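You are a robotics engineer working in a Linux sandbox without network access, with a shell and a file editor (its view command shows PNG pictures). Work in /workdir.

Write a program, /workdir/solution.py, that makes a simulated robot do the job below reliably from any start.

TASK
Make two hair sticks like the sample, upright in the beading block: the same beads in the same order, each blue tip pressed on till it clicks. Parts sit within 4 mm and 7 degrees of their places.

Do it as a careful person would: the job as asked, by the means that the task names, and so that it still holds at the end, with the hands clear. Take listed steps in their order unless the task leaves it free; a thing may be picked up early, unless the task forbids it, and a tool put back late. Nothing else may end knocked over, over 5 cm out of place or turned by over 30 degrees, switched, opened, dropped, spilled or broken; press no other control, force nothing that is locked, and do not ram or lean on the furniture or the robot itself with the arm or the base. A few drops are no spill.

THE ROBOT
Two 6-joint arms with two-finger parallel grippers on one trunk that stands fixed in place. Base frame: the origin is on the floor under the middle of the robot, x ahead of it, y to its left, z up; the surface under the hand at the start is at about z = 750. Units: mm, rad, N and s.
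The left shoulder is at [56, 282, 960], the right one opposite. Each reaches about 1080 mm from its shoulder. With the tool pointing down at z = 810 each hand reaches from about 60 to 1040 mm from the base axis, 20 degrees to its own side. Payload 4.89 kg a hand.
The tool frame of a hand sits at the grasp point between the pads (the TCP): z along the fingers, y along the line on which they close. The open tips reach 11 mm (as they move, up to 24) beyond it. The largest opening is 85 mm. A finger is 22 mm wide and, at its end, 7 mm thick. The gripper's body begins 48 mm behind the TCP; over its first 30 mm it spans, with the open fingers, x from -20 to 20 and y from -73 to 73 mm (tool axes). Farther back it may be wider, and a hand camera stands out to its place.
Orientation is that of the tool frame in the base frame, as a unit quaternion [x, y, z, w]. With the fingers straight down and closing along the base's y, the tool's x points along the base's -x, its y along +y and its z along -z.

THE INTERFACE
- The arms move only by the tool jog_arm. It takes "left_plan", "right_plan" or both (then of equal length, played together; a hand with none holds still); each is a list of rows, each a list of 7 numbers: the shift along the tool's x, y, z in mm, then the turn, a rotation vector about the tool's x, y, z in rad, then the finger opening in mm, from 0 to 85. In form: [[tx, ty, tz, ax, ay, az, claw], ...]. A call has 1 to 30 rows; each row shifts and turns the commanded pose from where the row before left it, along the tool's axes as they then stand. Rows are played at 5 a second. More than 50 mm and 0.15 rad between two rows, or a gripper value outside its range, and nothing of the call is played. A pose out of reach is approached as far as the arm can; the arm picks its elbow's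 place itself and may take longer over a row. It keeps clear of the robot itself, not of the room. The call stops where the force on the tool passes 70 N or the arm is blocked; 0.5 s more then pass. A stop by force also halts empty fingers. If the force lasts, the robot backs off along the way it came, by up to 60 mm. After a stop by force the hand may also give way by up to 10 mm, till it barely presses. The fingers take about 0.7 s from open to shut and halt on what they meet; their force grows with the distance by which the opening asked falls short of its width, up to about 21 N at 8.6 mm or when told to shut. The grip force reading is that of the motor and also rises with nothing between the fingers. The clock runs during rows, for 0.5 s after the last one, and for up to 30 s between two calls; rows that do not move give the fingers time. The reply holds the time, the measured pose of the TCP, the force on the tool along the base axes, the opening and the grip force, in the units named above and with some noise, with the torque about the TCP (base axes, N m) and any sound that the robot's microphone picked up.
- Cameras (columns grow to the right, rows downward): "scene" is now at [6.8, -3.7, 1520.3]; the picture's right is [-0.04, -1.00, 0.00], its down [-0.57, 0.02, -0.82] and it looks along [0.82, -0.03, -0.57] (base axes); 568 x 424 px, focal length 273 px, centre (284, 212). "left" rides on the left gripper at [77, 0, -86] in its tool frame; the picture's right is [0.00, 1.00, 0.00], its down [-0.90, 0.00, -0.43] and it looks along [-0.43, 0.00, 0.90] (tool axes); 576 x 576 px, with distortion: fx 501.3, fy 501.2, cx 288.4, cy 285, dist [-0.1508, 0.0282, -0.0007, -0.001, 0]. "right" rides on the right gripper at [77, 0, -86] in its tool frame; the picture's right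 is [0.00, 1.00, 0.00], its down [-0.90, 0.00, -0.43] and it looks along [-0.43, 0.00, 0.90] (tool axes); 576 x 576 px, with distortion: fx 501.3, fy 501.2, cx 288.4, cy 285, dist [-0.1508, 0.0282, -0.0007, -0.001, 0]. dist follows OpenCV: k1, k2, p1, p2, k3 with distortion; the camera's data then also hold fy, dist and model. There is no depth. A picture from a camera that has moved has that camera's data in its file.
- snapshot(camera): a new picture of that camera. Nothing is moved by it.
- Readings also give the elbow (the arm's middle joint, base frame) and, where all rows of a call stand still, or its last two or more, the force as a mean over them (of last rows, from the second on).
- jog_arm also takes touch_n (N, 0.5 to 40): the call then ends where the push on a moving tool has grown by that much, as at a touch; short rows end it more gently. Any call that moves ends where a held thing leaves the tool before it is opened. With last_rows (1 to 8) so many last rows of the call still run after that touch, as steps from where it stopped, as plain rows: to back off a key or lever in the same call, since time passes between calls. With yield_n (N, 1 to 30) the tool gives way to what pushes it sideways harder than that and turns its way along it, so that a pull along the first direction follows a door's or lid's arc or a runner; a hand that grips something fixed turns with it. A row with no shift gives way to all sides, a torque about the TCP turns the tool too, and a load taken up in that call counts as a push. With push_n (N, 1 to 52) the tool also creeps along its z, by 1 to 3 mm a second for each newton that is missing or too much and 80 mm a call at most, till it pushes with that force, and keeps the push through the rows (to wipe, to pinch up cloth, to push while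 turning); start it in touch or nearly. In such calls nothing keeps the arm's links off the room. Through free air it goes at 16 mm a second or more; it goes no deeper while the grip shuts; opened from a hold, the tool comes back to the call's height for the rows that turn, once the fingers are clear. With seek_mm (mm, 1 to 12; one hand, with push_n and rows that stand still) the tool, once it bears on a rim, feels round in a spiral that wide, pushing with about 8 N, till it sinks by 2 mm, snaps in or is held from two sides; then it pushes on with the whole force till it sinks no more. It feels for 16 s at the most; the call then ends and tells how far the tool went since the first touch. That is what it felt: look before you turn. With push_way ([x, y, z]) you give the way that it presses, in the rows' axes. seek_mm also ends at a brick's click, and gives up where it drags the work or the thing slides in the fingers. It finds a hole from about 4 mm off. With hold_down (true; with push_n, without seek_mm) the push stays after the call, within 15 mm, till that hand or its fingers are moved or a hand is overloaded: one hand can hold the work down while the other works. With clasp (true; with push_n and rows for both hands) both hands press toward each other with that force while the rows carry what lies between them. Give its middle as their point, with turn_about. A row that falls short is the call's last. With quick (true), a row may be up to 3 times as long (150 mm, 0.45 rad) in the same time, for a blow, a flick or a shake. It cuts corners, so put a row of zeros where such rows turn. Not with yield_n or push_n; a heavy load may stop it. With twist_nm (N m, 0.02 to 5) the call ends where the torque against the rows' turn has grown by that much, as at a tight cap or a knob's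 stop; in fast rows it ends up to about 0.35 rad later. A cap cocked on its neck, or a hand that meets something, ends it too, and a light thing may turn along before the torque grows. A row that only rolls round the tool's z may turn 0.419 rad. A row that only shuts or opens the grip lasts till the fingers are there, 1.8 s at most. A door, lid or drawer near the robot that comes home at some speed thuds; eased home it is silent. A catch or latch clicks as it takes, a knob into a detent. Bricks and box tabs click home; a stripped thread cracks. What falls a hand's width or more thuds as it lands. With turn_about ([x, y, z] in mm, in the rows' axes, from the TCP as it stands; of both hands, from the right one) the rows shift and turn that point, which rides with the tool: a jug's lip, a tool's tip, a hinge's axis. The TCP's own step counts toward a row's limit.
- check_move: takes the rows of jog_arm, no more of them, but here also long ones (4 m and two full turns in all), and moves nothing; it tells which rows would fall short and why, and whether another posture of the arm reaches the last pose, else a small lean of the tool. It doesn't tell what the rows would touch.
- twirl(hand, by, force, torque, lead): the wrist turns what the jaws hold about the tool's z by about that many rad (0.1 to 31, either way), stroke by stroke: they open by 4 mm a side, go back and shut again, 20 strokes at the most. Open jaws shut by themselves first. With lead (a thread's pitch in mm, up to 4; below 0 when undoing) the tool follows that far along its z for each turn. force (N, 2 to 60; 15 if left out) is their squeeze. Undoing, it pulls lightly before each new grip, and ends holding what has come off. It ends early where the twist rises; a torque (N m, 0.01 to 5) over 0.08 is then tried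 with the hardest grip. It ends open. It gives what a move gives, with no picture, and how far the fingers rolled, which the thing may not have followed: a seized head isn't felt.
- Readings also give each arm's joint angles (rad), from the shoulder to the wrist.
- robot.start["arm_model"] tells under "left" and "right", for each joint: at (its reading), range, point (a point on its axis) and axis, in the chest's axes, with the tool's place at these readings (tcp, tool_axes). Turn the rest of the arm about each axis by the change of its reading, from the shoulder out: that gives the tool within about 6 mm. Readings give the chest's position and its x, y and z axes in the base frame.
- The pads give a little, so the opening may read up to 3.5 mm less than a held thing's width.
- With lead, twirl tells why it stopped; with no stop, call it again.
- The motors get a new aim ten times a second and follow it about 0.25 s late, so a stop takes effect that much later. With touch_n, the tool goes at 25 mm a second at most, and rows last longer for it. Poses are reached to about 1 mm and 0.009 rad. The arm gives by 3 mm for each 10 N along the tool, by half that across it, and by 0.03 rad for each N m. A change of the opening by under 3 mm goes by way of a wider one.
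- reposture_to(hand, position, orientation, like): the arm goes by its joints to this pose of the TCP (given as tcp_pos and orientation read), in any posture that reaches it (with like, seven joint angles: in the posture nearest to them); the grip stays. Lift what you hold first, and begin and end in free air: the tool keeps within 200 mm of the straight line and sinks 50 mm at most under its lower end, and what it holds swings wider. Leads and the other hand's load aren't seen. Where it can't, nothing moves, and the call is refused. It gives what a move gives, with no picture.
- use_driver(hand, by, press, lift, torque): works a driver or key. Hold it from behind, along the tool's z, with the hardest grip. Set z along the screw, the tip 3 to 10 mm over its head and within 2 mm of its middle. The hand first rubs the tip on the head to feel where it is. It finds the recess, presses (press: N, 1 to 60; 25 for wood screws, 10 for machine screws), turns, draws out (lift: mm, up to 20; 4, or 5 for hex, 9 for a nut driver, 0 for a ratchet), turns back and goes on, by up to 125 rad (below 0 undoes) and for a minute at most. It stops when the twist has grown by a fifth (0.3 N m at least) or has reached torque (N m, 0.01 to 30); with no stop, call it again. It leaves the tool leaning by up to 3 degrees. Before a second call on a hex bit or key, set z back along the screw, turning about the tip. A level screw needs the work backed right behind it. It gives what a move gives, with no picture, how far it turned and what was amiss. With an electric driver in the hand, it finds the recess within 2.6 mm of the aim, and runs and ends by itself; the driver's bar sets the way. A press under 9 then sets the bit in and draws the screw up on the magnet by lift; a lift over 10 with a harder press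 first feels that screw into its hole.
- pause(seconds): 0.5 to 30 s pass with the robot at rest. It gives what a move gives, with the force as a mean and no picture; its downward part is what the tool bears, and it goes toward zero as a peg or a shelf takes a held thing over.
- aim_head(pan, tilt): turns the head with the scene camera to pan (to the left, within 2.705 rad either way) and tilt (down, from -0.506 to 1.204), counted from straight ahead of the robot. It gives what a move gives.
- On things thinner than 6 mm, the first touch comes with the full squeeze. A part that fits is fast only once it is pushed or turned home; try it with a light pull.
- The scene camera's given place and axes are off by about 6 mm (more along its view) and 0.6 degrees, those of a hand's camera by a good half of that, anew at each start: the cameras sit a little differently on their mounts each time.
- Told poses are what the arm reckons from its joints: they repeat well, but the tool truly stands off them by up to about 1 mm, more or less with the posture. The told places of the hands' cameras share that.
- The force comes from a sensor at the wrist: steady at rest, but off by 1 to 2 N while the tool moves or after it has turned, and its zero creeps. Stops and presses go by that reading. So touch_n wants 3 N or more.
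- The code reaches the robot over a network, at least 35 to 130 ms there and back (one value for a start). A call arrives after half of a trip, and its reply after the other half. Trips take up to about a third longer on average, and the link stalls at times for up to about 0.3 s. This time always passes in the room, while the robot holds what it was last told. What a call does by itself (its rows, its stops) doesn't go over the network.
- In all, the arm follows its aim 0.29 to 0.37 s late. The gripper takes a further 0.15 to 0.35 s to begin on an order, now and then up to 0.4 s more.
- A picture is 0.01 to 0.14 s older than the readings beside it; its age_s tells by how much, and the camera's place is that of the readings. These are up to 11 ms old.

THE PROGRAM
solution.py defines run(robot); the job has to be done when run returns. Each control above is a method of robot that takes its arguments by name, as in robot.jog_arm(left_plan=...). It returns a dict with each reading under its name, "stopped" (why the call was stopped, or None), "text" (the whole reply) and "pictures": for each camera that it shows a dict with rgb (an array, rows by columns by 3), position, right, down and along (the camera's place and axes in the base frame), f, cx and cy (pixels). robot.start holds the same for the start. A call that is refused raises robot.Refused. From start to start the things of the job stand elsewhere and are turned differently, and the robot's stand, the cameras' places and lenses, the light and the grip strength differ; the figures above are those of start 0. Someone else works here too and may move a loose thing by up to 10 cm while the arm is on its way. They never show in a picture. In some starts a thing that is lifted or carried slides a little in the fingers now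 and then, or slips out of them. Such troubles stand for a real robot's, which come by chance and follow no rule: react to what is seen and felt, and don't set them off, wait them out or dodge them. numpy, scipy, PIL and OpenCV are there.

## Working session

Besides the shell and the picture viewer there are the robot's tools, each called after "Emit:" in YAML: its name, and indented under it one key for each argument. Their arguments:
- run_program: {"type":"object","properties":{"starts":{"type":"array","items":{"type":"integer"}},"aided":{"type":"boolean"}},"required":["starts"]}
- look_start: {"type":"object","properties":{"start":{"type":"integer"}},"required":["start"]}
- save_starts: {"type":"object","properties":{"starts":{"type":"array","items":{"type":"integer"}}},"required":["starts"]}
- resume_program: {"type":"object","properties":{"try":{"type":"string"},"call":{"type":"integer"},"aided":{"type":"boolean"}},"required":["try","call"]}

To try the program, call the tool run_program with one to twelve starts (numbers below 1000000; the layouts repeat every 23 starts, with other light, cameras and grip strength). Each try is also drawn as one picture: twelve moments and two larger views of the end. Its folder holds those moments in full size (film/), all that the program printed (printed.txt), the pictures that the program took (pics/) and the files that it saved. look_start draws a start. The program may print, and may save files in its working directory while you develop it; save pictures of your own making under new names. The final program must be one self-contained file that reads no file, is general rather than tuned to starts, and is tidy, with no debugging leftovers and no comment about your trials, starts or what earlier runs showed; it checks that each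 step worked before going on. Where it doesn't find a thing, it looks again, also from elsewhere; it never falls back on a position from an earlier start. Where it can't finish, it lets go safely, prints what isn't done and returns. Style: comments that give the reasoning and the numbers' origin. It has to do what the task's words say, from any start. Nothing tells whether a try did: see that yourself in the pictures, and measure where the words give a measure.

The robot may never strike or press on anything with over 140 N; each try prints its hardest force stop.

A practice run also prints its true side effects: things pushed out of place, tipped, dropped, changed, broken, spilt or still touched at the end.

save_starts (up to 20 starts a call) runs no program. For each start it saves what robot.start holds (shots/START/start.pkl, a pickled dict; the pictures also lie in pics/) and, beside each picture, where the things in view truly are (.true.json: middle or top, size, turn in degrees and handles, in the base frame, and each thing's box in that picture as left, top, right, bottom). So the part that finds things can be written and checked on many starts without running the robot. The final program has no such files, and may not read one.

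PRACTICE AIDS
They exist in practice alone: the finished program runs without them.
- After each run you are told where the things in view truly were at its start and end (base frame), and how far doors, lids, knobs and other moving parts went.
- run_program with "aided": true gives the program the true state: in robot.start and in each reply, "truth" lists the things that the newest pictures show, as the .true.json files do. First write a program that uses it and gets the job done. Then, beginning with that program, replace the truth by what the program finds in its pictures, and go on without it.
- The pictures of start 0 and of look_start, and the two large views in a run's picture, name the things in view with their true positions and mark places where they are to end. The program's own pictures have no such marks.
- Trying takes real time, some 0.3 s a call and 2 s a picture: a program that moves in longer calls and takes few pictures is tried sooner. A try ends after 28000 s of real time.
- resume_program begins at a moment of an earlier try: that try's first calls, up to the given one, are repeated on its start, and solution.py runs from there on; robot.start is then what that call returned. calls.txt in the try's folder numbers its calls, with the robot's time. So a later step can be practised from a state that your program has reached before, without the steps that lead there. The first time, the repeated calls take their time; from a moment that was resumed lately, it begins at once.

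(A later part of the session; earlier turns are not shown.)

```bash
cd /workdir; cat src/f_terrain.py src/g_arm.py src/h_plan.py
```

```text
# ---------------------------------------------------------------------------
# What the arms must keep clear of
# ---------------------------------------------------------------------------
def widen(heights, radius):
    return cv2.dilate(heights, cv2.getStructuringElement(cv2.MORPH_ELLIPSE, (2 * radius + 1,) * 2))


class Terrain:
    """The height of everything within the arms' reach, on a 1 mm grid.

    With heights alone, the way straight up from a free pose is always free.
    """
    CORNER = np.array([200.0, -800.0])
    SHAPE = (1100, 1600)

    def __init__(self, heights):
        self.heights = np.broadcast_to(heights, self.SHAPE).astype(np.float32, order="C")
        self.widened = {}

    def add(self, corners, top, radius=0.0):
        """Raise the ground to `top` within `radius` of the convex hull of some points."""
        mask = np.zeros(self.SHAPE, np.uint8)
        cells = np.round(np.atleast_2d(corners)[:, :2] - self.CORNER)[:, ::-1].astype(np.int32)
        hull = cv2.convexHull(np.ascontiguousarray(cells))
        cv2.fillConvexPoly(mask, hull, 1)
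        if radius:
            cv2.polylines(mask, [np.repeat(hull, 2, 0)], True, 1, int(round(2 * radius)))
        self.heights = np.maximum(self.heights, mask * np.float32(top))
        self.widened.clear()

    def scatter(self, points, radius):
        """Raise the ground to each of many points, `radius` round it."""
        spots = np.zeros(self.SHAPE, np.float32)
        np.maximum.at(spots, self.cells(points), points[:, 2])
        self.heights = np.maximum(self.heights, widen(spots, radius))
        self.widened.clear()

    def cells(self, points):
        index = np.clip(np.rint(points[..., :2] - self.CORNER).astype(int), 0, np.array(self.SHAPE) - 1)
        return index[..., 0], index[..., 1]

    def headroom(self, points, margin):
        """How far points lie above all that is within `margin` of them sideways."""
        if margin not in self.widened:
            self.widened[margin] = widen(self.heights, margin)
        return points[..., 2] - self.widened[margin][self.cells(points)]

    def hides(self, points, cameras, beyond, margin):
        """Whether the sight of points is barred, by something more than `beyond` mm from them."""
        rays = cameras - points
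        steps = np.arange(beyond, norm(rays).max(initial=beyond + 1), 4.0)[:, None]
        return self.headroom(points[..., None, :] + unit(rays)[..., None, :] * steps, margin).min(-1) < 0


def relief(views, ground, top):
    """Points on whatever stands on the ground, by matching pictures taken side by side.

    Each picture is laid flat on the table. A point above the table then lies
    differently in each, by a shift and a scale that tell its height. It counts where
    that height fits far better than the bare ground does, and its neighbours agree.
    """
    middle = np.mean([view.on_plane(view.middle, TABLE_Z) for view in views], 0)
    cell = 2 / views[0].scale(middle)
    beneath = TABLE_Z * (1 - np.linspace(0.15, 1, 12) ** 2)  # past the table's edge, down to the floor
    levels = np.r_[TABLE_Z, BOARD_Z, beneath, np.arange(TABLE_Z - 2 * cell, top, 2 * cell)]
    corner = middle - (160 * cell, 160 * cell, 0)
    on_table = corner + cell * np.stack([*np.meshgrid(range(320), range(320)), np.zeros((320, 320))], -1)
    # Local contrast on a log scale does not depend on the exposure. Hidden pixels are NaN.
    flats = [np.where(view.shows(on_table)[..., None],
                      np.log((view.colours(on_table, 1) + 20) / (view.colours(on_table, 5) + 20)), np.nan)
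             for view in views]
    patch = np.ones((3, 3), np.uint8)
    clouds = []
    for view, own in zip(views, flats):
        slope = (view.place - on_table) / (view.place[2] - TABLE_Z)
        costs = np.zeros((len(levels), 320, 320), np.float32)
        for (k, z), (other, theirs) in itertools.product(enumerate(levels), zip(views, flats)):
            if other is not view:
                t, u = ((z - TABLE_Z) / (v.place[2] - TABLE_Z) for v in (view, other))
                shift = (t * (view.place - corner) - u * (other.place - corner))[:2] / cell
                moved = cv2.warpAffine(theirs, np.c_[(1 - t) * np.eye(2), shift] / (1 - u), (320, 320),
                                       flags=cv2.INTER_LINEAR | cv2.WARP_INVERSE_MAP, borderValue=np.nan)
                costs[k] += blur(cv2.transform(abs(moved - own), np.ones((1, 3)) / 3), 1.5) / (len(views) - 1)
        bare = np.min([cost + (ground.headroom(on_table + (z - TABLE_Z) * slope, 1) > 0.5)
                       for z, cost in zip(levels, costs) if z <= BOARD_Z], 0)
        costs = np.nan_to_num(costs, nan=1.0)
        height = levels[costs.argmin(0)]
        wanted = np.maximum(0.55 * bare - 0.003, 0.85 * bare - 0.016)  # glossy things never match fully
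        sure = cv2.erode((costs.min(0) < wanted).astype(np.uint8), patch) > 0
        sure &= cv2.morphologyEx(height, cv2.MORPH_GRADIENT, patch) < 5 * cell
        clouds.append((on_table + (height - TABLE_Z)[..., None] * slope)[sure])
    confirmed = [cloud[KDTree(np.concatenate(clouds[:n] + clouds[n + 1:])).query(cloud)[0] < 2.5 * cell]
                 for n, cloud in enumerate(clouds)]
    points = np.concatenate(confirmed)
    room = ground.headroom(points, 4 if cell < 1.2 else 10)  # matching fattens all edges
    on_block = points[:, 2] - ground.headroom(points, 14) > BLOCK_Z - 1  # its streaky grain matches badly
    return points[np.where(on_block, points[:, 2] > BLOCK_Z + 25, room > 3 * cell)]


# ---------------------------------------------------------------------------
# The arms
# ---------------------------------------------------------------------------
# Link lengths, from robot.start["arm_model"].
UPPER_ARM, FOREARM, WRIST_OFFSET, WRIST_LINK, HAND_LENGTH = 425.0, 392.0, 134.0, 100.0, 242.0
STRETCH_LIMIT = UPPER_ARM + FOREARM - 8  # leaves the elbow bent by 16 degrees
ROLL_LIMIT = 3.0  # the last joint ends at 3.054
ROW_SHIFT, ROW_TURN = 30.0, 0.13  # a row may shift by 50 and turn by 0.15


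@dataclass
class Posture:
    """How an arm stands for a stack of tool poses."""
    reachable: np.ndarray
    stretch: np.ndarray  # distance from the shoulder to the first wrist joint
    roll: np.ndarray  # angle of the last joint
    balls: np.ndarray  # centres of balls that enclose the arm, from the fingers to the elbow

    # The forearm's housing reaches some 85 mm past the first wrist joint.
    RADII = np.array([55, 80, 30, 60, 65, 65, 90, 65, 65, 65, 80])
    BEYOND_HAND = slice(5, 9)


class Arm:
    """One arm with its hand and camera."""

    def __init__(self, robot, name):
        self.robot, self.name = robot, name
        self.side = 1 if name == "left" else -1
        self.shoulder = np.add(robot.start["chest position"], robot.start["arm_model"][name]["point"][0])
        self.other = None
        self.mount = np.zeros(6)  # see View.set_mount
        self.balance = np.ones(3)  # gains that take out the camera's colour cast
        self.held = None  # the Part in the fingers, in the tool frame
        self.read(robot.start)
        self.aim = self.position, self.axes  # rows count from the commanded pose
        self.claw = min(self.gap, OPEN)

    def read(self, reply):
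        self.reply = reply
        self.position = np.array(reply[self.name + "_tcp_pos"], float)
        self.axes = Rotation.from_quat(reply[self.name + "_orientation"]).as_matrix()
        self.force = np.array(reply[self.name + "_ft_force"], float)
        self.gap = reply[self.name + "_finger_gap"]
        self.roll = reply[self.name + "_joint angles"][-1]

    @property
    def shut(self):
        """Whether the fingers have closed on nothing; even the 5 mm pin keeps them farther apart."""
        return self.gap < 1.4

    def look(self):
        picture = self.robot.snapshot(camera=self.name)["pictures"][self.name]
        return View(picture, self)

    # Kinematics and clearance, for stacks of poses.

    def wrist(self, positions, pointing):
        """The wrist's centre, the normal of the arm's plane and the wrist link's direction."""
        centre = positions - HAND_LENGTH * pointing
        out = centre - self.shoulder
        aside = np.arcsin(np.minimum(WRIST_OFFSET / norm(out[..., :2]), 1))
        normal = heading(np.arctan2(out[..., 1], out[..., 0]) + self.side * aside + np.pi / 2)
        return centre, normal, np.cross(across(pointing, normal), normal)

    def posture(self, positions, axes):
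        x, z = axes[..., 0], axes[..., 2]
        centre, normal, link = self.wrist(positions, z)
        inner = centre - WRIST_LINK * link
        outer = inner + self.side * WRIST_OFFSET * normal
        stretch = norm(outer - self.shoulder)
        line = unit(outer - self.shoulder)
        along = (stretch ** 2 + UPPER_ARM ** 2 - FOREARM ** 2) / (2 * stretch)
        rise = np.sqrt(np.maximum(UPPER_ARM ** 2 - along ** 2, 0))
        elbow = self.shoulder + along[..., None] * line + rise[..., None] * across(UP, line)
        roll = np.arctan2(self.side * dot(np.cross(link, x), z), -dot(link, x))
        # The wrist is singular where the tool points along the plane's normal.
        reachable = ((stretch < STRETCH_LIMIT) & (stretch > 220) & (abs(roll) < ROLL_LIMIT)
                     & (abs(dot(z, normal)) < np.cos(20 * DEG)))
        balls = [positions - 15 * z, positions - 70 * z, positions + 82 * x - 97 * z, positions - 160 * z,
                 centre, inner] + [outer + t * (elbow - outer) for t in (0, 0.25, 0.5, 0.75, 1)]
        return Posture(reachable, stretch, roll, np.stack(balls, -2))

    def rolled(self, positions, pointing, roll):
        """The tool axes that go with a direction of the fingers and an angle of the last joint."""
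        link = self.wrist(positions, pointing)[2]
        roll = np.asarray(roll)[..., None]
        x = self.side * np.sin(roll) * np.cross(pointing, link) - np.cos(roll) * link
        return np.stack([x, np.cross(pointing, x), pointing], -1)

    def can_stand(self, terrain, positions, axes, hand, margin, alone=True):
        """Which poses the arm reaches with `margin` mm to spare; if `alone`, once the other has parked."""
        posture = self.posture(positions, axes)
        others = self.other.posture(*(self.other.parking if alone else self.other.aim)).balls
        apart = norm(posture.balls[:, :, None] - others) - Posture.RADII[:, None] - Posture.RADII
        good = posture.reachable & (apart.min((1, 2)) > margin)
        dip, round_about = grid(np.array([25, 50, 70, 88]) * DEG, np.arange(0, 360, 24) * DEG)
        underside = heading(round_about) * np.cos(dip)[:, None] - UP * np.sin(dip)[:, None]
        links = Posture.BEYOND_HAND
        for some in np.array_split(np.flatnonzero(good), good.sum() // 300 + 1):  # bounds the memory
            arm = posture.balls[some, links, None] + Posture.RADII[links, None, None] * underside
            room = np.minimum(terrain.headroom(placed(hand, positions[some], axes[some]), margin).min(1),
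                              terrain.headroom(arm, 12).min((1, 2)))
            good[some] = room > margin / 2
        return good

    # Moving.

    def play(self, poses, **options):
        """Move through poses, one to a row. Returns why the arm stopped early, or None."""
        for first in range(0, len(poses), 30):
            rows = []
            position, axes = self.aim
            for to_position, to_axes in poses[first:first + 30]:
                row = [*(axes.T @ (to_position - position)), *rotvec(axes.T @ to_axes), self.claw]
                rows.append([float(value) for value in row])
                position, axes = to_position, to_axes
            try:
                self.read(self.robot.jog_arm(**{self.name + "_plan": rows}, **options))
            except self.robot.Refused as refusal:
                raise Setback(f"a move was refused: {refusal}") from refusal
            if self.reply["stopped"]:
                self.aim = self.position, self.axes
                return self.reply["stopped"]
            self.aim = position, axes
        return None

    def line(self, position, axes=None, step=20.0, **options):
        """Move straight to a pose, `step` mm to a row. Returns as play does."""
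        start, start_axes = self.aim
        swing = np.zeros(3) if axes is None else rotvec(start_axes.T @ axes)
        rows = int(max(norm(position - start) / step, norm(swing) / ROW_TURN)) + 1
        return self.play([(start + (position - start) * t, start_axes @ turn(swing * t))
                          for t in np.arange(1, rows + 1) / rows], **options)

    def settle(self, rows=1):
        """Stand still, so that the lagging arm arrives and a picture fits its readings."""
        self.play([self.aim] * rows)

    def set_claw(self, opening):
        self.claw = float(opening)
        self.settle(2)

    def sweep(self, corners, spacing):
        """Poses along straight legs between corners (position, finger direction, roll).

        The last joint's angle is interpolated rather than the orientation, so
        the wrist takes the way round that stays within its range. Each leg
        ends with a still row, or the lagging arm would cut the corner.
        """
        legs = []
        for (p0, z0, roll0), (p1, z1, roll1) in zip(corners, corners[1:]):
            # Moving sideways swings the arm, and the tool with it: 1 rad in 350 mm at the most.
            swing = abs(roll1 - roll0) + 1.3 * np.arccos(np.clip(z0 @ z1, -1, 1)) + norm(p1 - p0) / 350
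            rows = int(max(norm(p1 - p0) / spacing, swing / ROW_TURN * ROW_SHIFT / spacing)) + 1
            t = np.minimum(np.arange(1, rows + 2) / rows, 1)[:, None]
            positions = p0 + (p1 - p0) * t
            legs.append((positions, self.rolled(positions, unit(z0 + (z1 - z0) * t),
                                                roll0 + (roll1 - roll0) * t[:, 0])))
        return np.concatenate([p for p, _ in legs]), np.concatenate([a for _, a in legs])

    def ways(self, ends):
        """Ways between two corners: straight, or over the top at some level."""
        ways = [ends]
        levels = np.arange(min(p[2] for p, _, _ in ends), 1100, 45)
        for level, back, back_at_end, rise in itertools.product(levels, (0, 70, 160), (0, 70, 160), (0, 1)):
            # Drawing back toward the shoulder gains reach, and room to turn the hand in.
            sides = []
            for (p, z, roll), pull in zip(ends, (back, back_at_end)):
                high = at_height(p, max(level, p[2]))
                sides.append([(high if rise else p, z, roll),
                              (high + pull * across(self.shoulder - p, UP), z, roll)])
            ways.append([ends[0], *sides[0], *sides[1][::-1], ends[1]])
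        return [[b for a, b in zip([None] + way, way) if a is None or norm(b[0] - a[0]) > 0 or b[1] is not a[1]]
                for way in ways]

    @staticmethod
    def detours(ends):
        """Ways that swerve and tilt the hand at random, for ends that are hemmed in at the edge of the reach."""
< truncated lines 279-306 >
...  return False
        distances, plumb = [], []
        for position, axes in (self.aim, (positions[-1], turns[-1])):
            way, swing = positions - position, abs(turns - axes).max((1, 2))
            distances.append(norm(way) + 100 * swing)
            plumb.append((norm(way[:, :2]) < 0.5) & (way[:, 2] > 0) & (swing < 0.01))
        zones = np.where(np.any(plumb, 0), -1, np.digitize(np.min(distances, 0), (20, 60)))
        return all(self.can_stand(terrain, positions[zones == zone][::stride], turns[zones == zone][::stride],
                                  hand, margin, alone=False).all()
                   for stride in (5, 1) for zone, margin in enumerate(margins))

    def find_way(self, terrain, position, axes):
        """The corners of a short free way to a pose, a roomy one if there is one."""
        ends = [(p, a[:, 2], float(self.posture(p, a).roll)) for p, a in (self.aim, (position, axes))]
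        hand = self.bulk
        for ways, margins in itertools.product((self.ways, self.detours), ((3, 12, 24), (1, 6, 8))):
            for way in sorted(ways(ends), key=lambda way: sum(norm(b[0] - a[0]) for a, b in zip(way, way[1:]))):
                if self.is_free(terrain, way, hand, margins):
                    return way
        raise Setback(f"the {self.name} arm has no free way to {position.round()}")

    def travel(self, terrain, position, axes, claw=None):
        """Go to a pose through free air. To keep the hand slim on the way, the fingers close first or open last."""
        self.get_clear(terrain)
        if claw is not None and claw < self.claw:
            self.set_claw(claw)
        corners = self.find_way(terrain, position, axes)
        stopped = self.play(list(zip(*self.sweep(corners, ROW_SHIFT))))
        if stopped or norm(self.position - position) > 4:
            self.aim = self.position, self.axes
            raise Setback(f"the {self.name} arm did not arrive: {stopped or 'it fell short'}")
        # Each arrival scatters by half a mm. Following a third of it removes only the lasting part.
        self.aim = position + (self.position - position) / 3, axes @ turn(rotvec(axes.T @ self.axes) / 3)
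        if claw is not None and claw > self.claw:
            self.set_claw(claw)

    @property
    def parking(self):
        """A pose in front of the shoulder, high above the table and out of the other arm's way."""
        position = self.shoulder + (400, 0, 130)
        return position, self.rolled(position, unit([0.3, 0, -1]), np.clip(self.roll, -2.8, 2.8))

    @property
    def parked(self):
        return norm(self.position - self.parking[0]) < 5

    def outlooks(self, terrain, target, distance, axes, spread=0.0):
        """Of a stack of tool axes, those with which the camera can face a target, and the tool's positions.

        With a spread each has three positions, that far round the line of sight.
        """
        ring = heading(np.array([30, 150, 270]) * DEG) * spread if spread else np.zeros((1, 3))
        positions = placed(-CAMERA_PLACE - (distance * UP - ring) @ CAMERA_AXES, target, axes)
        for k in range(len(ring)):
            good = self.can_stand(terrain, positions[:, k], axes, hand_points(OPEN, 25), 14)
            positions, axes = positions[good], axes[good]
        return positions, axes

    def viewpoint(self, terrain, target, distance, spread, wanted=-UP):
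        """Where best to take three pictures of a target, looking along `wanted`: (cost, positions, axes)."""
        facing, lean = grid(np.arange(0, 360, 10) * DEG, np.arange(-54, 67, 8) * DEG)
        positions, axes = self.outlooks(terrain, target, distance, tool_axes(heading(facing), lean), spread)
        if not len(axes):
            return np.inf, None, None
        blocked = terrain.hides(target, positions + (axes @ CAMERA_PLACE)[:, None], 28, 12).sum(1)
        cost = (4 * np.arccos(np.clip(axes @ CAMERA_AXES[2] @ wanted, -1, 1)) ** 2 + blocked
                + self.effort(positions[:, 0], axes))
        best = np.argmin(cost)
        return cost[best], positions[best], axes[best]

    def effort(self, positions, axes):
        """A small cost for poses that need a long roll of the wrist, or lie near the joints' limits."""
        posture = self.posture(positions, axes)
        return (0.1 * abs(posture.roll - self.roll) + np.maximum(abs(posture.roll) - 2.6, 0)
                + np.maximum(posture.stretch - 740, 0) / 120)


# ---------------------------------------------------------------------------
# Choosing how to hold a thing, and how to put it in place
# ---------------------------------------------------------------------------
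@dataclass
class Station:
    """A hole of the block, with what stands in it."""
    hole: np.ndarray
    built: list = field(default_factory=list)  # kinds, from the stick up
    name: str = ""
    in_doubt: bool = False  # the next part was brought here, and may or may not be in place

    @property
    def beads(self):
        return [kind for kind in self.built if kind in BEADS]

    @property
    def mouth(self):
        """Where the next thing's lower end begins to go in or on."""
        return at_height(self.hole, PIN_Z if self.built else BLOCK_Z)

    @property
    def depth(self):
        """How far down it goes from there."""
        return PIN_Z - STACK_Z - sum(kind.length for kind in self.beads) if self.built else HOLE_DEPTH


@dataclass
class Grasp:
    arm: Arm
    position: np.ndarray
    axes: np.ndarray
    opening: float
    width: float
    held: Part  # in the tool frame
    final: bool  # whether the part can go in place as it is then held

    LIFT = 36.0

    @property
    def above(self):
        return self.position + self.LIFT * across(UP, self.axes[:, 1])


@dataclass
class Delivery:
    axes: np.ndarray
    lookouts: np.ndarray  # two tool positions from which the mouth is seen past the fingers
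    depth: float  # how far the hand can follow the thing down


def in_tool(part, position, axes):
    return Part(part.kind, (part.centre - position) @ axes, part.axis @ axes)


def righted(axes, held):
    """The tool axes nearest to the given ones that bring a held part upright."""
    axis = axes @ held.axis
    return turn(unit(np.cross(axis, UP)) * np.arccos(np.clip(axis[..., 2:], -1, 1))) @ axes


def over(mouth, axes, held):
    """The tool's position with the held part's lower end at a mouth."""
    return mouth - axes @ held.at(-held.kind.length / 2)


def plan_delivery(arm, terrain, station, held):
    """From which side to bring a held part to a station; None if it cannot be done."""
    if abs(held.axis[1]) > 0.5:  # held by its ends
        return None
    lean = np.arctan2(held.axis[0], -held.axis[2])
    closing = heading(np.arange(0, 360, 6) * DEG)
    axes = righted(tool_axes(closing, np.full(len(closing), lean)), held)
    start = over(station.mouth, axes, held)
    # The flatter the hand lies, the farther it must draw back to have the mouth in the picture, clear of the fingers.
    back = 20 + 150 * max(-lean - 46 * DEG, 0) if held.kind is STICK else 36 + 75 * max(lean - 38 * DEG, 0)
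    behind = start + 14 * UP - back * across(axes[..., 2], UP)
    lookouts = np.stack([behind + 30 * closing, behind - 30 * closing], 1)
    hand = hand_points(2 * held.kind.radius, 2 * held.kind.radius + SLACK)
    good = np.all([arm.can_stand(terrain, position, axes, hand, 8)
                   for position in (lookouts[:, 0], lookouts[:, 1], start + 14 * UP, start)], 0)
    depths = np.linspace(0, station.depth + 3, 9)
    free = np.cumprod([arm.can_stand(terrain, start - depth * UP, axes, hand, 8) for depth in depths[1:]], 0)
    depth = depths[free.sum(0)]
    cost = arm.effort(start + 14 * UP, axes) - depth / 25
    cost[~good | (depth < min(station.depth, 40 if held.kind is STICK else 16))] = np.inf
    best = np.argmin(cost)
    return Delivery(axes[best], lookouts[best], depth[best]) if cost[best] < np.inf else None


def grips(part):
    """Tool axes for gripping a part, and the lean at which each then holds it upright (NaN: by its ends)."""
    round_it = circle(np.zeros(3), part.axis, 1.0, 48)[:-1]
    if abs(part.axis[2]) < 0.99:  # the two level directions must be among them
        level = unit(np.cross(part.axis, UP))
        round_it = turn(np.outer(np.arange(0, 360, 7.5) * DEG, part.axis)) @ level
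    closing = np.concatenate([round_it] + [[part.axis, -part.axis]] * (part.kind is not STICK))
    which, lean = grid(np.flatnonzero(abs(closing[:, 2]) < np.sin(32 * DEG)), np.arange(-46, 47, 4) * DEG)
    axes = tool_axes(closing[which], lean)
    axis = part.axis @ axes
    if part.kind in BEADS:  # either end may be on top
        axis *= np.where(axis[:, 2:] > 0, -1, 1)
    return axes, axis, np.where(abs(axis[:, 1]) > 0.5, np.nan, np.arctan2(axis[:, 0], -axis[:, 2]))


def plan_grasp(arms, terrain, part, station, station_terrain):
    """The best way to take a part, or None. If need be it is one that only serves to set it down anew."""
    variants = [(part, part.kind.grip)]
    if part.kind is STICK:  # by the shaft or the pin
        variants += [(part, height) for height in (0, 40, -25, 60, -50)]
    else:  # a little askew; the pads will square it up
        variants += [(replace(part, axis=unit(axis)), part.kind.grip) for axis in circle(part.axis, part.axis, 0.18, 6)[1:]]
    for variant, height in variants:
        if grasp := best_grasp(arms, terrain, variant, height, station, station_terrain):
            return grasp
    return None


def best_grasp(arms, terrain, part, height, station, station_terrain):
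    """The best grasp of a part at a height above its centre, or None."""
    kind, spot = part.kind, part.at(height)
    axes, held_axes, upright_lean = grips(part)
    by_ends = np.isnan(upright_lean)
    widths = np.where(by_ends, kind.length, 2 * np.interp(height, *kind.profile.T))
    # A stick goes in with the camera under the hand, where it sees the point. At 38 degrees
    # the other way the camera looks right down a bead's bore, and measures its place best.
    ideal, least, most = np.array((-46, -58, -40) if kind is STICK else (38, 20, 66)) * DEG
    final = (upright_lean > least) & (upright_lean < most) & (height == kind.grip)
    base_cost = (np.where(final, 5 * (upright_lean - ideal) ** 2, 4.0) + 1.5 * by_ends + 3 * abs(axes[:, 2, 1])
                 + ~final * (1 + axes[:, 2, 2]))

    # A leaning pad reaches down to a low part with one corner only. Take as much of the pad as there is room for.
    cost, positions, openings = np.full(len(axes), np.inf), np.zeros((len(axes), 3)), np.zeros(len(axes))
    in_reach = np.any([arm.posture(spot - 30 * axes[..., 2], axes).stretch < STRETCH_LIMIT + 15 for arm in arms], 0)
    clearances = ((SLACK, 8, 0), (SLACK, 3, 0.3), (8, 2, 0.8), (5, 1, 1.6))
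    for width, (slack, margin, tightness) in itertools.product(set(widths), clearances):
        some = np.flatnonzero((widths == width) & in_reach)
        tips = np.concatenate([box_points(hand_boxes(width + gap)[0], 3) for gap in (0, slack)])
        offsets = placed(tips, np.zeros(3), axes[some]).astype(np.float32)
        for inset, corner in itertools.product((6, 4.5, 3.5, 2.8, 2.2), (0, 0.5, 1)):
            on_pad = np.zeros((len(some), 3)) + (0, 0, finger_reach(width) - inset)
            on_pad[:, 0] = -np.sign(axes[some, 2, 0]) * corner * (PAD_HALF_WIDTH - inset - 0.5)
            tool = np.where(by_ends[some, None], part.centre, spot) - dot(axes[some], on_pad[:, None])
            price = base_cost[some] + tightness + 8 / inset ** 2 + 0.1 * corner
            better = price < cost[some]
            for stride in (23, 1):  # a few points rule out most
                room = terrain.headroom(offsets[better, ::stride] + tool[better, None], margin)
                better[better] = room.min(1) > 0.7
            for table, value in ((cost, price), (positions, tool), (openings, np.full(len(some), width + slack))):
                table[some[better]] = value[better]

    options, above = [], positions + Grasp.LIFT * across(UP, axes[..., 1])
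    for arm, opening, (margin, tightness) in itertools.product(arms, set(openings) - {0}, ((6, 0), (2, 1.5))):
        some = np.flatnonzero(openings == opening)
        some = some[arm.can_stand(terrain, positions[some], axes[some], hand_points(opening, fingertips=False), margin)]
        some = some[arm.can_stand(terrain, above[some], axes[some], hand_points(opening), margin)]
        prices = (cost[some] + tightness + arm.effort(positions[some], axes[some]) + 0.3 * arm.parked
                  + 0.5 * terrain.hides(spot, above[some] + axes[some] @ CAMERA_PLACE, 10, 5))
        options += [(price + extra, arm, k, extra == 0 and final[k])
                    for price, k in zip(prices, some) for extra in (0, 4)]

    deliverable = {}
    for _, arm, k, direct in sorted(options, key=lambda option: option[0]):
        held = replace(in_tool(part, positions[k], axes[k]), axis=held_axes[k])
        key = arm, np.round(upright_lean[k] / (2 * DEG))
        if direct and key not in deliverable:
            deliverable[key] = plan_delivery(arm, station_terrain, station, held) is not None
        if not direct or deliverable[key]:
            return Grasp(arm, positions[k], axes[k], openings[k], widths[k], held, direct)
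    return None


def plan_set_down(arm, terrain, spots):
    """A pose that leaves the held part at one of some free spots, well placed for the next grip."""
    held = arm.held
    facing, lean = grid(np.arange(0, 360, 10) * DEG, np.arange(-46, 47, 2) * DEG)
    axes = tool_axes(heading(facing), lean)
    axis = axes @ held.axis
    tilt = np.arccos(np.clip(abs(axis[:, 2]) if held.kind in BEADS else axis[:, 2], -1, 1)) / DEG
    centre_height = held.kind.extent(axis, -UP)
    fingers = placed(box_points(hand_boxes(arm.gap)[0], 40) - held.centre, np.zeros(3), axes)
    drop = np.maximum(1 - fingers[..., 2].min(1) - centre_height, 0)
    for spot in spots:
        # Standing is best. A lying thing is gripped from its upper end, so that end should face the arm.
        lying = 2.5 + abs(tilt - 90) / 5 - axis @ across(arm.shoulder - spot, UP)
        positions = spot + (centre_height + drop)[:, None] * UP - axes @ held.centre
        cost = (lying if held.kind is STICK else np.minimum(lying, tilt / 6)) + drop / 1.5 + arm.effort(positions, axes)
        good = (arm.can_stand(terrain, positions, axes, hand_points(arm.gap + SLACK, fingertips=False), 4)
                & arm.can_stand(terrain, positions + Grasp.LIFT * UP, axes, arm.bulk, 4)
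                & (terrain.headroom(placed(held.surface[::5], positions, axes), 8).min(1) > -0.5)
                & (cost < cost.min() + 1.2))
        if good.any():
            best = np.flatnonzero(good)[np.argmin(cost[good])]
            return positions[best], axes[best]
    raise Setback(f"there is no free spot for the {held.kind.name}")
```

```bash
cd /workdir; cat src/i_bench.py; sed -n 175,212p src/g_arm.py
```

```text
# ---------------------------------------------------------------------------
# What is where on the table
# ---------------------------------------------------------------------------
# The jig as boxes round the block's centre: ranges away from the robot and along the block, and the top.
JIG = ([((-160, 90), (-230, 230), BOARD_Z), ((-30, 30), (-70, 70), BLOCK_Z),
        ((-39, 39), (-21, 21), BOARD_Z + 10), ((-21, 21), (-79, 79), BOARD_Z + 10)]  # cleats
       + [((x - 13, x + 13), (y - 4.5, y + 4.5), BOARD_Z + 17) for x in (-130, -83) for y in (-1, 49)])  # rests
SAFE_Z = 965.0  # nothing stands taller than a finished stick on its stand
UNSEEN_Z = 870.0  # what no picture covers is taken to be as tall as a cup
# Where the cameras look, relative to the block, and from how far.
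OVERVIEW = [(-330, 400, 600), (-40, 300, 450), (-350, 0, 600), (-110, 0, 420), (50, 30, 370),
            (-40, -280, 450), (-330, -400, 600)]


class Bench:
    """The robot's knowledge of the table, and the looking that keeps it fresh."""

    def __init__(self, robot):
        self.arms = left, right = Arm(robot, "left"), Arm(robot, "right")
        left.other, right.other = right, left
        self.stations = []
        self.loose = []  # parts seen lying about; some may prove to be look-alikes
        self.let_downs = []  # supposed parts that a close look did not bear out
        self.clutter = np.zeros((0, 3))  # points on all other things
        self.unseen = np.ones(Terrain.SHAPE, bool)
        self.sample = None  # the centre of the sample's tip
        self.jig = Terrain(TABLE_Z)
        self.setbacks = 0  # since the last step that went well

    @property
    def holder(self):
        return next((arm for arm in self.arms if arm.held), None)

    def on_jig(self, away, along, z=TABLE_Z):
        """Base-frame points from coordinates round the block's centre."""
        right, left = (station.hole for station in self.stations)
        lengthwise = across(left - right, UP)
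        return (at_height((left + right) / 2, z) + np.multiply.outer(along, lengthwise)
                + np.multiply.outer(away, np.cross(lengthwise, UP)))

    def terrain(self, without=None, finished=False):
        """All obstacles but one part or station; with `finished`, as if both sticks stood complete."""
        if self.sample is None:
            return Terrain(SAFE_Z)
        terrain = Terrain(np.maximum(self.jig.heights, self.unseen * UNSEEN_Z))
        terrain.scatter(self.clutter, 1)
        # Glass and cloth show up only in patches, so tall things get a wide berth.
        strange = (self.clutter[:, 2] > BLOCK_Z) & (norm((self.clutter - self.sample)[:, :2]) > 45)
        terrain.scatter(self.clutter[strange], 15)
        terrain.add(self.sample, self.sample[2] + 12, 14)
        for part in self.loose:
            if part is not without and part.credit > 0.2 and not (finished and part.kind is STICK):
                terrain.add(part.surface, part.top, 1)
        for station in self.stations:
            full = finished or station.in_doubt or TIP in station.built
            if station is not without and (station.built or full):
                terrain.add(station.hole, PIN_Z + 16 * full, 8)
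                terrain.add(station.hole, PIN_Z - (8 if full else station.depth), 13 + 5 * finished)
        return terrain

    def park(self, arm):
        if not arm.parked:
            arm.travel(self.terrain(), *arm.parking)

    def photograph(self, target, distance, spread, wanted=-UP):
        """Three pictures of a target, by the arm that is better placed; from farther off where need be."""
        terrain = self.terrain()
        if self.setbacks:  # look from elsewhere, and from another side each time
            wanted = unit(wanted + 0.3 * heading(2.4 * self.setbacks))
        options = []
        for farther in (1, 1.3, 1.7):
            for arm in self.arms:
                cost, positions, axes = arm.viewpoint(terrain, target, distance * farther, spread * farther, wanted)
                cost += 0.3 * arm.parked + 2 * (farther - 1) - arm.side * target[1] / 600
                options.append((cost, arm, positions, axes))
            cost, arm, positions, axes = min(options, key=lambda option: option[0])
            if cost < 1:
                break
        if positions is None:
            raise Setback(f"no camera can get a view of {target.round()}")
        self.park(arm.other)
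        views = []
        for position in positions:
            arm.travel(terrain, position, axes, OPEN)
            views.append(arm.look())
        return views

    # The first look round.

    def find_block(self):
        """The block's holes, roughly, from high above the table."""
        for x, y in itertools.product((620, 720, 480), (60, -200, 300)):
            arm = self.arms[y < 0]
            self.park(arm.other)
            arm.travel(self.terrain(), np.array([x, y, 1060.0]), tool_axes(np.array([0.0, 1, 0]), 0), OPEN)
            holes = see_holes(arm.look())
            if holes is not None:
                return holes
        raise Setback("the beading block is not to be seen")

    def calibrate(self, arm, middle):
        """Calibrate an arm's camera by rolling it about its line of sight to the block. Returns the holes."""
        terrain = self.terrain()
        outward = across(middle - arm.shoulder, UP)
        swerve, slant, roll = grid(np.array([-30, 0, 30]) * DEG, np.arange(14, 45, 10) * DEG, np.arange(0, 360, 15) * DEG)
        sight = np.sin(slant)[:, None] * (turn(np.outer(swerve, UP)) @ outward) - np.outer(np.cos(slant), UP)
        right = across(heading(roll), sight)
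        choices = np.stack([right, np.cross(sight, right), sight], -1) @ CAMERA_AXES
        poses = []
        for distance, count in ((330, 4), (460, 2)):  # two distances tell a turned camera from a shifted one
            positions, axes = arm.outlooks(terrain, middle, distance + 15 * self.setbacks, choices)
            rolls = arm.posture(positions[:, 0], axes).roll
            for wanted in np.linspace(-2.4, 2.4, count) * count / 4 if len(axes) else []:
                best = np.argmin(abs(rolls - wanted) + 3 * (axes @ CAMERA_AXES[2])[:, 2])
                poses.append((rolls[best], positions[best, 0], axes[best]))
        self.park(arm.other)
        seen = []
        for _, position, axes in sorted(poses, key=lambda pose: pose[0]):
            arm.travel(terrain, position, axes, OPEN)
            view = arm.look()
            holes = see_holes(view)
            if holes is not None:
                seen.append((view, holes))
        if len(seen) < 3:
            raise Setback(f"the {arm.name} camera does not see the block's holes well")
        mount, holes, misfit = solve_mount(seen)
        if misfit > 0.5:
            raise Setback(f"the {arm.name} camera's pictures of the block do not agree")
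        wood = np.median([view.colours(np.linspace(*holes, 12)[2:-2], 2) for view, _ in seen], (0, 1))
        arm.mount, arm.balance = mount, arm.balance * LIGHT_WOOD * wood[1] / wood
        return holes

    def set_up(self):
        middle = self.find_block().mean(0)
        holes = np.mean([self.calibrate(arm, middle) for arm in self.arms], 0)
        self.stations = [Station(at_height(hole, BLOCK_Z), name=f"the {side} hair stick")
                         for hole, side in zip(holes, ("right", "left"))]
        for away, along, top in JIG:
            self.jig.add(self.on_jig(*grid(away, along)), top)

    def mark_seen(self, views):
        x, y = np.indices(Terrain.SHAPE)[:, ::10, ::10] + Terrain.CORNER[:, None, None] + 5
        table = np.stack([x, y, np.full_like(x, TABLE_Z)], -1)
        self.unseen &= ~np.all([view.shows(table) for view in views], 0).repeat(10, 0).repeat(10, 1)

    def cover(self, target, distance):
        views = self.photograph(target, distance, 35)
        self.take_stock(views, BEADS + [TIP, STICK])
        self.clutter = np.concatenate([self.clutter, relief(views, self.jig, SAFE_Z)])
        self.mark_seen(views)

    def survey(self):
        """Photograph the table round the block: the loose parts, and all that is in the way."""
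        for away, along, distance in OVERVIEW[::-1]:
            self.cover(self.on_jig(away, along), distance)
        # The fingers hide two corners of each picture; fill in what they hid on and round the board.
        work_area = self.on_jig(*grid(np.arange(-250, 151, 25), np.arange(-350, 351, 25)))
        for _ in range(4):
            gaps = work_area[self.unseen[self.jig.cells(work_area)]]
            if len(gaps):
                self.cover(gaps[np.argmax((norm(gaps[:, None] - gaps) < 120).sum(1))], 370)
        self.clutter = self.off_parts(self.clutter, 9)

    def find_sample(self):
        """The sample has the only tip that stands high up. It is sought over the board's quarters, then beyond."""
        for along, away in itertools.product((130, -130, 330, -330), (40, -160)):
            views = self.photograph(self.on_jig(away, along, STACK_Z), 330, 35)
            tips = [fit_upright_tip([view for view in views if view.shows(spot)] or views, spot)
                    for spot in sightings(TIP, views, STACK_Z + 10, SAFE_Z)]
            if any(tip.genuine for tip in tips):
                self.sample = max(tips, key=lambda tip: tip.promise).centre
                return
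        raise Setback("the sample is not to be seen")

    def side_views(self, top):
        """Pictures of an upright stick's upper half."""
        return self.photograph(top - 30 * UP, 210, 25, unit(across(top, UP) - 0.6 * UP))

    def read_sample(self):
        """The sample's beads from the collar up."""
        tip, beads = read_stick(self.side_views(self.sample), self.sample)
        if abs(tip.bottom - sum(kind.length for kind in beads) - STACK_Z) > 4:
            raise Setback("the sample's beads are not all to be made out")
        self.sample = tip.centre
        return beads

    # Keeping track of the loose parts.

    def take_stock(self, views, kinds):
        """Note what may be loose parts in pictures from afar."""
        for kind in kinds:
            for part in loose_parts(kind, views, self.jig, False):
                if kind is not STICK:  # from afar its height is vague: slide it along the line of sight to the ground
                    sight = part.centre - np.mean([view.place for view in views], 0)
                    part.centre = part.centre - sight / sight[2] * np.clip(self.room_under(part), -12, 12)
                self.note(part)

    def note(self, part):
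        """Keep the best sighting of each thing, but none of what has twice proved to be no part."""
        same = [other for other in self.loose if other.overlaps(part)]
        if (part.credit > 0.15 and all(other.promise < part.promise for other in same)
                and sum(other.overlaps(part) for other in self.let_downs) < 2):
            self.loose = [other for other in self.loose if other not in same] + [part]

    def room_under(self, part):
        return self.jig.headroom(at_height(part.centre, part.bottom), 1)

    def look_round(self, place, kind, distance=370, wanted=-UP):
        self.take_stock(self.photograph(at_height(place, TABLE_Z), distance, 35, wanted), [kind])

    def off_parts(self, points, margin):
        """Of the points found by matching, those that are not on parts; their own shapes stand in for these."""
        parts = Terrain(TABLE_Z)
        for part in self.loose:
            if part.credit > 0.2:
                parts.add(part.surface, part.top + 9, margin)
        return points[parts.headroom(points, 0) > 0]

    def examine(self, guess):
        """Look closely where a part should be. Returns it as it now lies, or None."""
        kind = guess.kind
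        try:
            views = self.photograph(guess.at(kind.grip / 2), 240 if kind is STICK else 185, 42)
        finally:  # even if it cannot be looked at, the next try goes to another guess
            self.loose.remove(guess)
        parts = [part for part in loose_parts(kind, views, self.jig, True)
                 if part.genuine and part.bottom > TABLE_Z - 4 and -9 < self.jig.headroom(part.surface, 1).min() < 14]
        part = max((part for part in parts if part.overlaps(guess)), key=lambda part: part.clarity, default=None)
        for seen in parts:
            self.note(seen)
        if part is None:
            self.let_downs.append(guess)
            if guess.promise > 0.5:  # it was there, so it has been moved or has rolled off
                self.look_round(guess.centre, kind)
            return None
        if kind is not STICK and (abs(part.axis[2]) if kind in BEADS else part.axis[2]) > np.cos(11 * DEG):
            part.axis = UP  # so nearly upright that it must stand on its face
        room = self.room_under(part)
        if abs(room) < 2.5:  # it rests on the ground, whose height is known better than its own
            part.centre = part.centre - room * UP
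        self.map_surroundings(part, views)
        return part

    def map_surroundings(self, part, views):
        """Replace what is known of a part's neighbourhood by what close pictures show."""
        def close(points):
            return (norm((points - part.centre)[:, :2]) < 55) & np.all([view.shows(points) for view in views], 0)

        if self.setbacks:  # a false or stale sighting may be what is in the way
            neighbours = [other for other in self.loose if other is not part and close(other.surface).any()]
            self.loose = [other for other in self.loose if other not in neighbours]
            self.take_stock(views, dict.fromkeys(other.kind for other in neighbours))
        self.loose = [other for other in self.loose if not other.overlaps(part)] + [part]
        self.mark_seen(views)
        fresh = relief(views, self.jig, BLOCK_Z + 10)
        stale = close(self.clutter) & (self.clutter[:, 2] < BLOCK_Z)
        self.clutter = self.off_parts(np.concatenate([self.clutter[~stale], fresh[fresh[:, 2] < BLOCK_Z]]), 5)

    def locate(self, kind):
        """A loose part of a kind, freshly measured. If none is where it was, the table is searched anew."""
        searches = [(self.on_jig(away, along), kind, distance, unit([0, slant, -1]))
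                    for slant in (0, 0.35, -0.35)  # from above, then from both sides
                    for away, along, distance in sorted(OVERVIEW, key=lambda view: view[2])]
        while searches:
            guesses = [part for part in self.loose if part.kind is kind]
            if not guesses:
                self.look_round(*searches.pop(0))
                continue
            guess = max(guesses, key=lambda part: part.promise)
            if kind is STICK:  # the one beside the block goes first, while nothing stands in the hand's way
                guess = min(guesses, key=lambda part: (part.promise < guess.promise / 4,
                                                       norm(part.centre - self.on_jig(0, 0))))
            if part := self.examine(guess):
                return part
        raise Missing(f"no loose {kind.name} is to be seen")

    def free_spots(self, arm, terrain):
        """Roomy places on the board to set a thing down, the nearest to an arm first."""
        spots = self.on_jig(*grid(np.arange(-135, -20, 15), np.arange(-205, 206, 15)), BOARD_Z)
        room = cv2.distanceTransform((terrain.heights < BOARD_Z + 1).astype(np.uint8), cv2.DIST_L2, 5)
        room = room[terrain.cells(spots)]
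        order = np.argsort(norm(spots - arm.position) / 12 + norm(spots - arm.shoulder) / 12 - np.minimum(room, 55))
        return spots[order[room[order] > 28]][::3]


                for way in ways]

    @staticmethod
    def detours(ends):
        """Ways that swerve and tilt the hand at random, for ends that are hemmed in at the edge of the reach."""
        dice = np.random.default_rng(0)
        return [[ends[0], *[(at_height(p + dice.normal(0, 40, 3), max(level, p[2])),
                             unit(z + dice.normal(0, 0.25, 3)), roll) for p, z, roll in ends], ends[1]]
                for level in dice.uniform(BLOCK_Z + 60, 1100, 600)]

    @property
    def bulk(self):
        """Points on the hand and on what it holds."""
        return np.concatenate([hand_points(self.gap)] + ([self.held.surface[::5]] if self.held else []))

    def get_clear(self, terrain):
        """Rise out of a tight spot. At the edge of the reach, draw back along the fingers instead."""
        position, axes = self.aim
        poses = []
        while len(poses) < 12 and not self.can_stand(terrain, position[None], axes[None], self.bulk, 4)[0]:
            steps = position + 12 * np.array([UP, -axes[:, 2], -across(axes[:, 2], UP)])
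            reachable = self.posture(steps, np.array([axes] * 3)).reachable
            if not reachable.any():
                break
            position = steps[np.argmax(reachable)]
            poses.append((position, axes))
        self.play(poses)

    def is_free(self, terrain, corners, hand, margins):
        """Whether a way is free. Its ends may lie close to things; the margins grow away from them."""
        positions, turns = self.sweep(corners, 10)
        if not self.posture(positions, turns).reachable.all():
            return False
        distances, plumb = [], []
        for position, axes in (self.aim, (positions[-1], turns[-1])):
            way, swing = positions - position, abs(turns - axes).max((1, 2))
            distances.append(norm(way) + 100 * swing)
            plumb.append((norm(way[:, :2]) < 0.5) & (way[:, 2] > 0) & (swing < 0.01))
```

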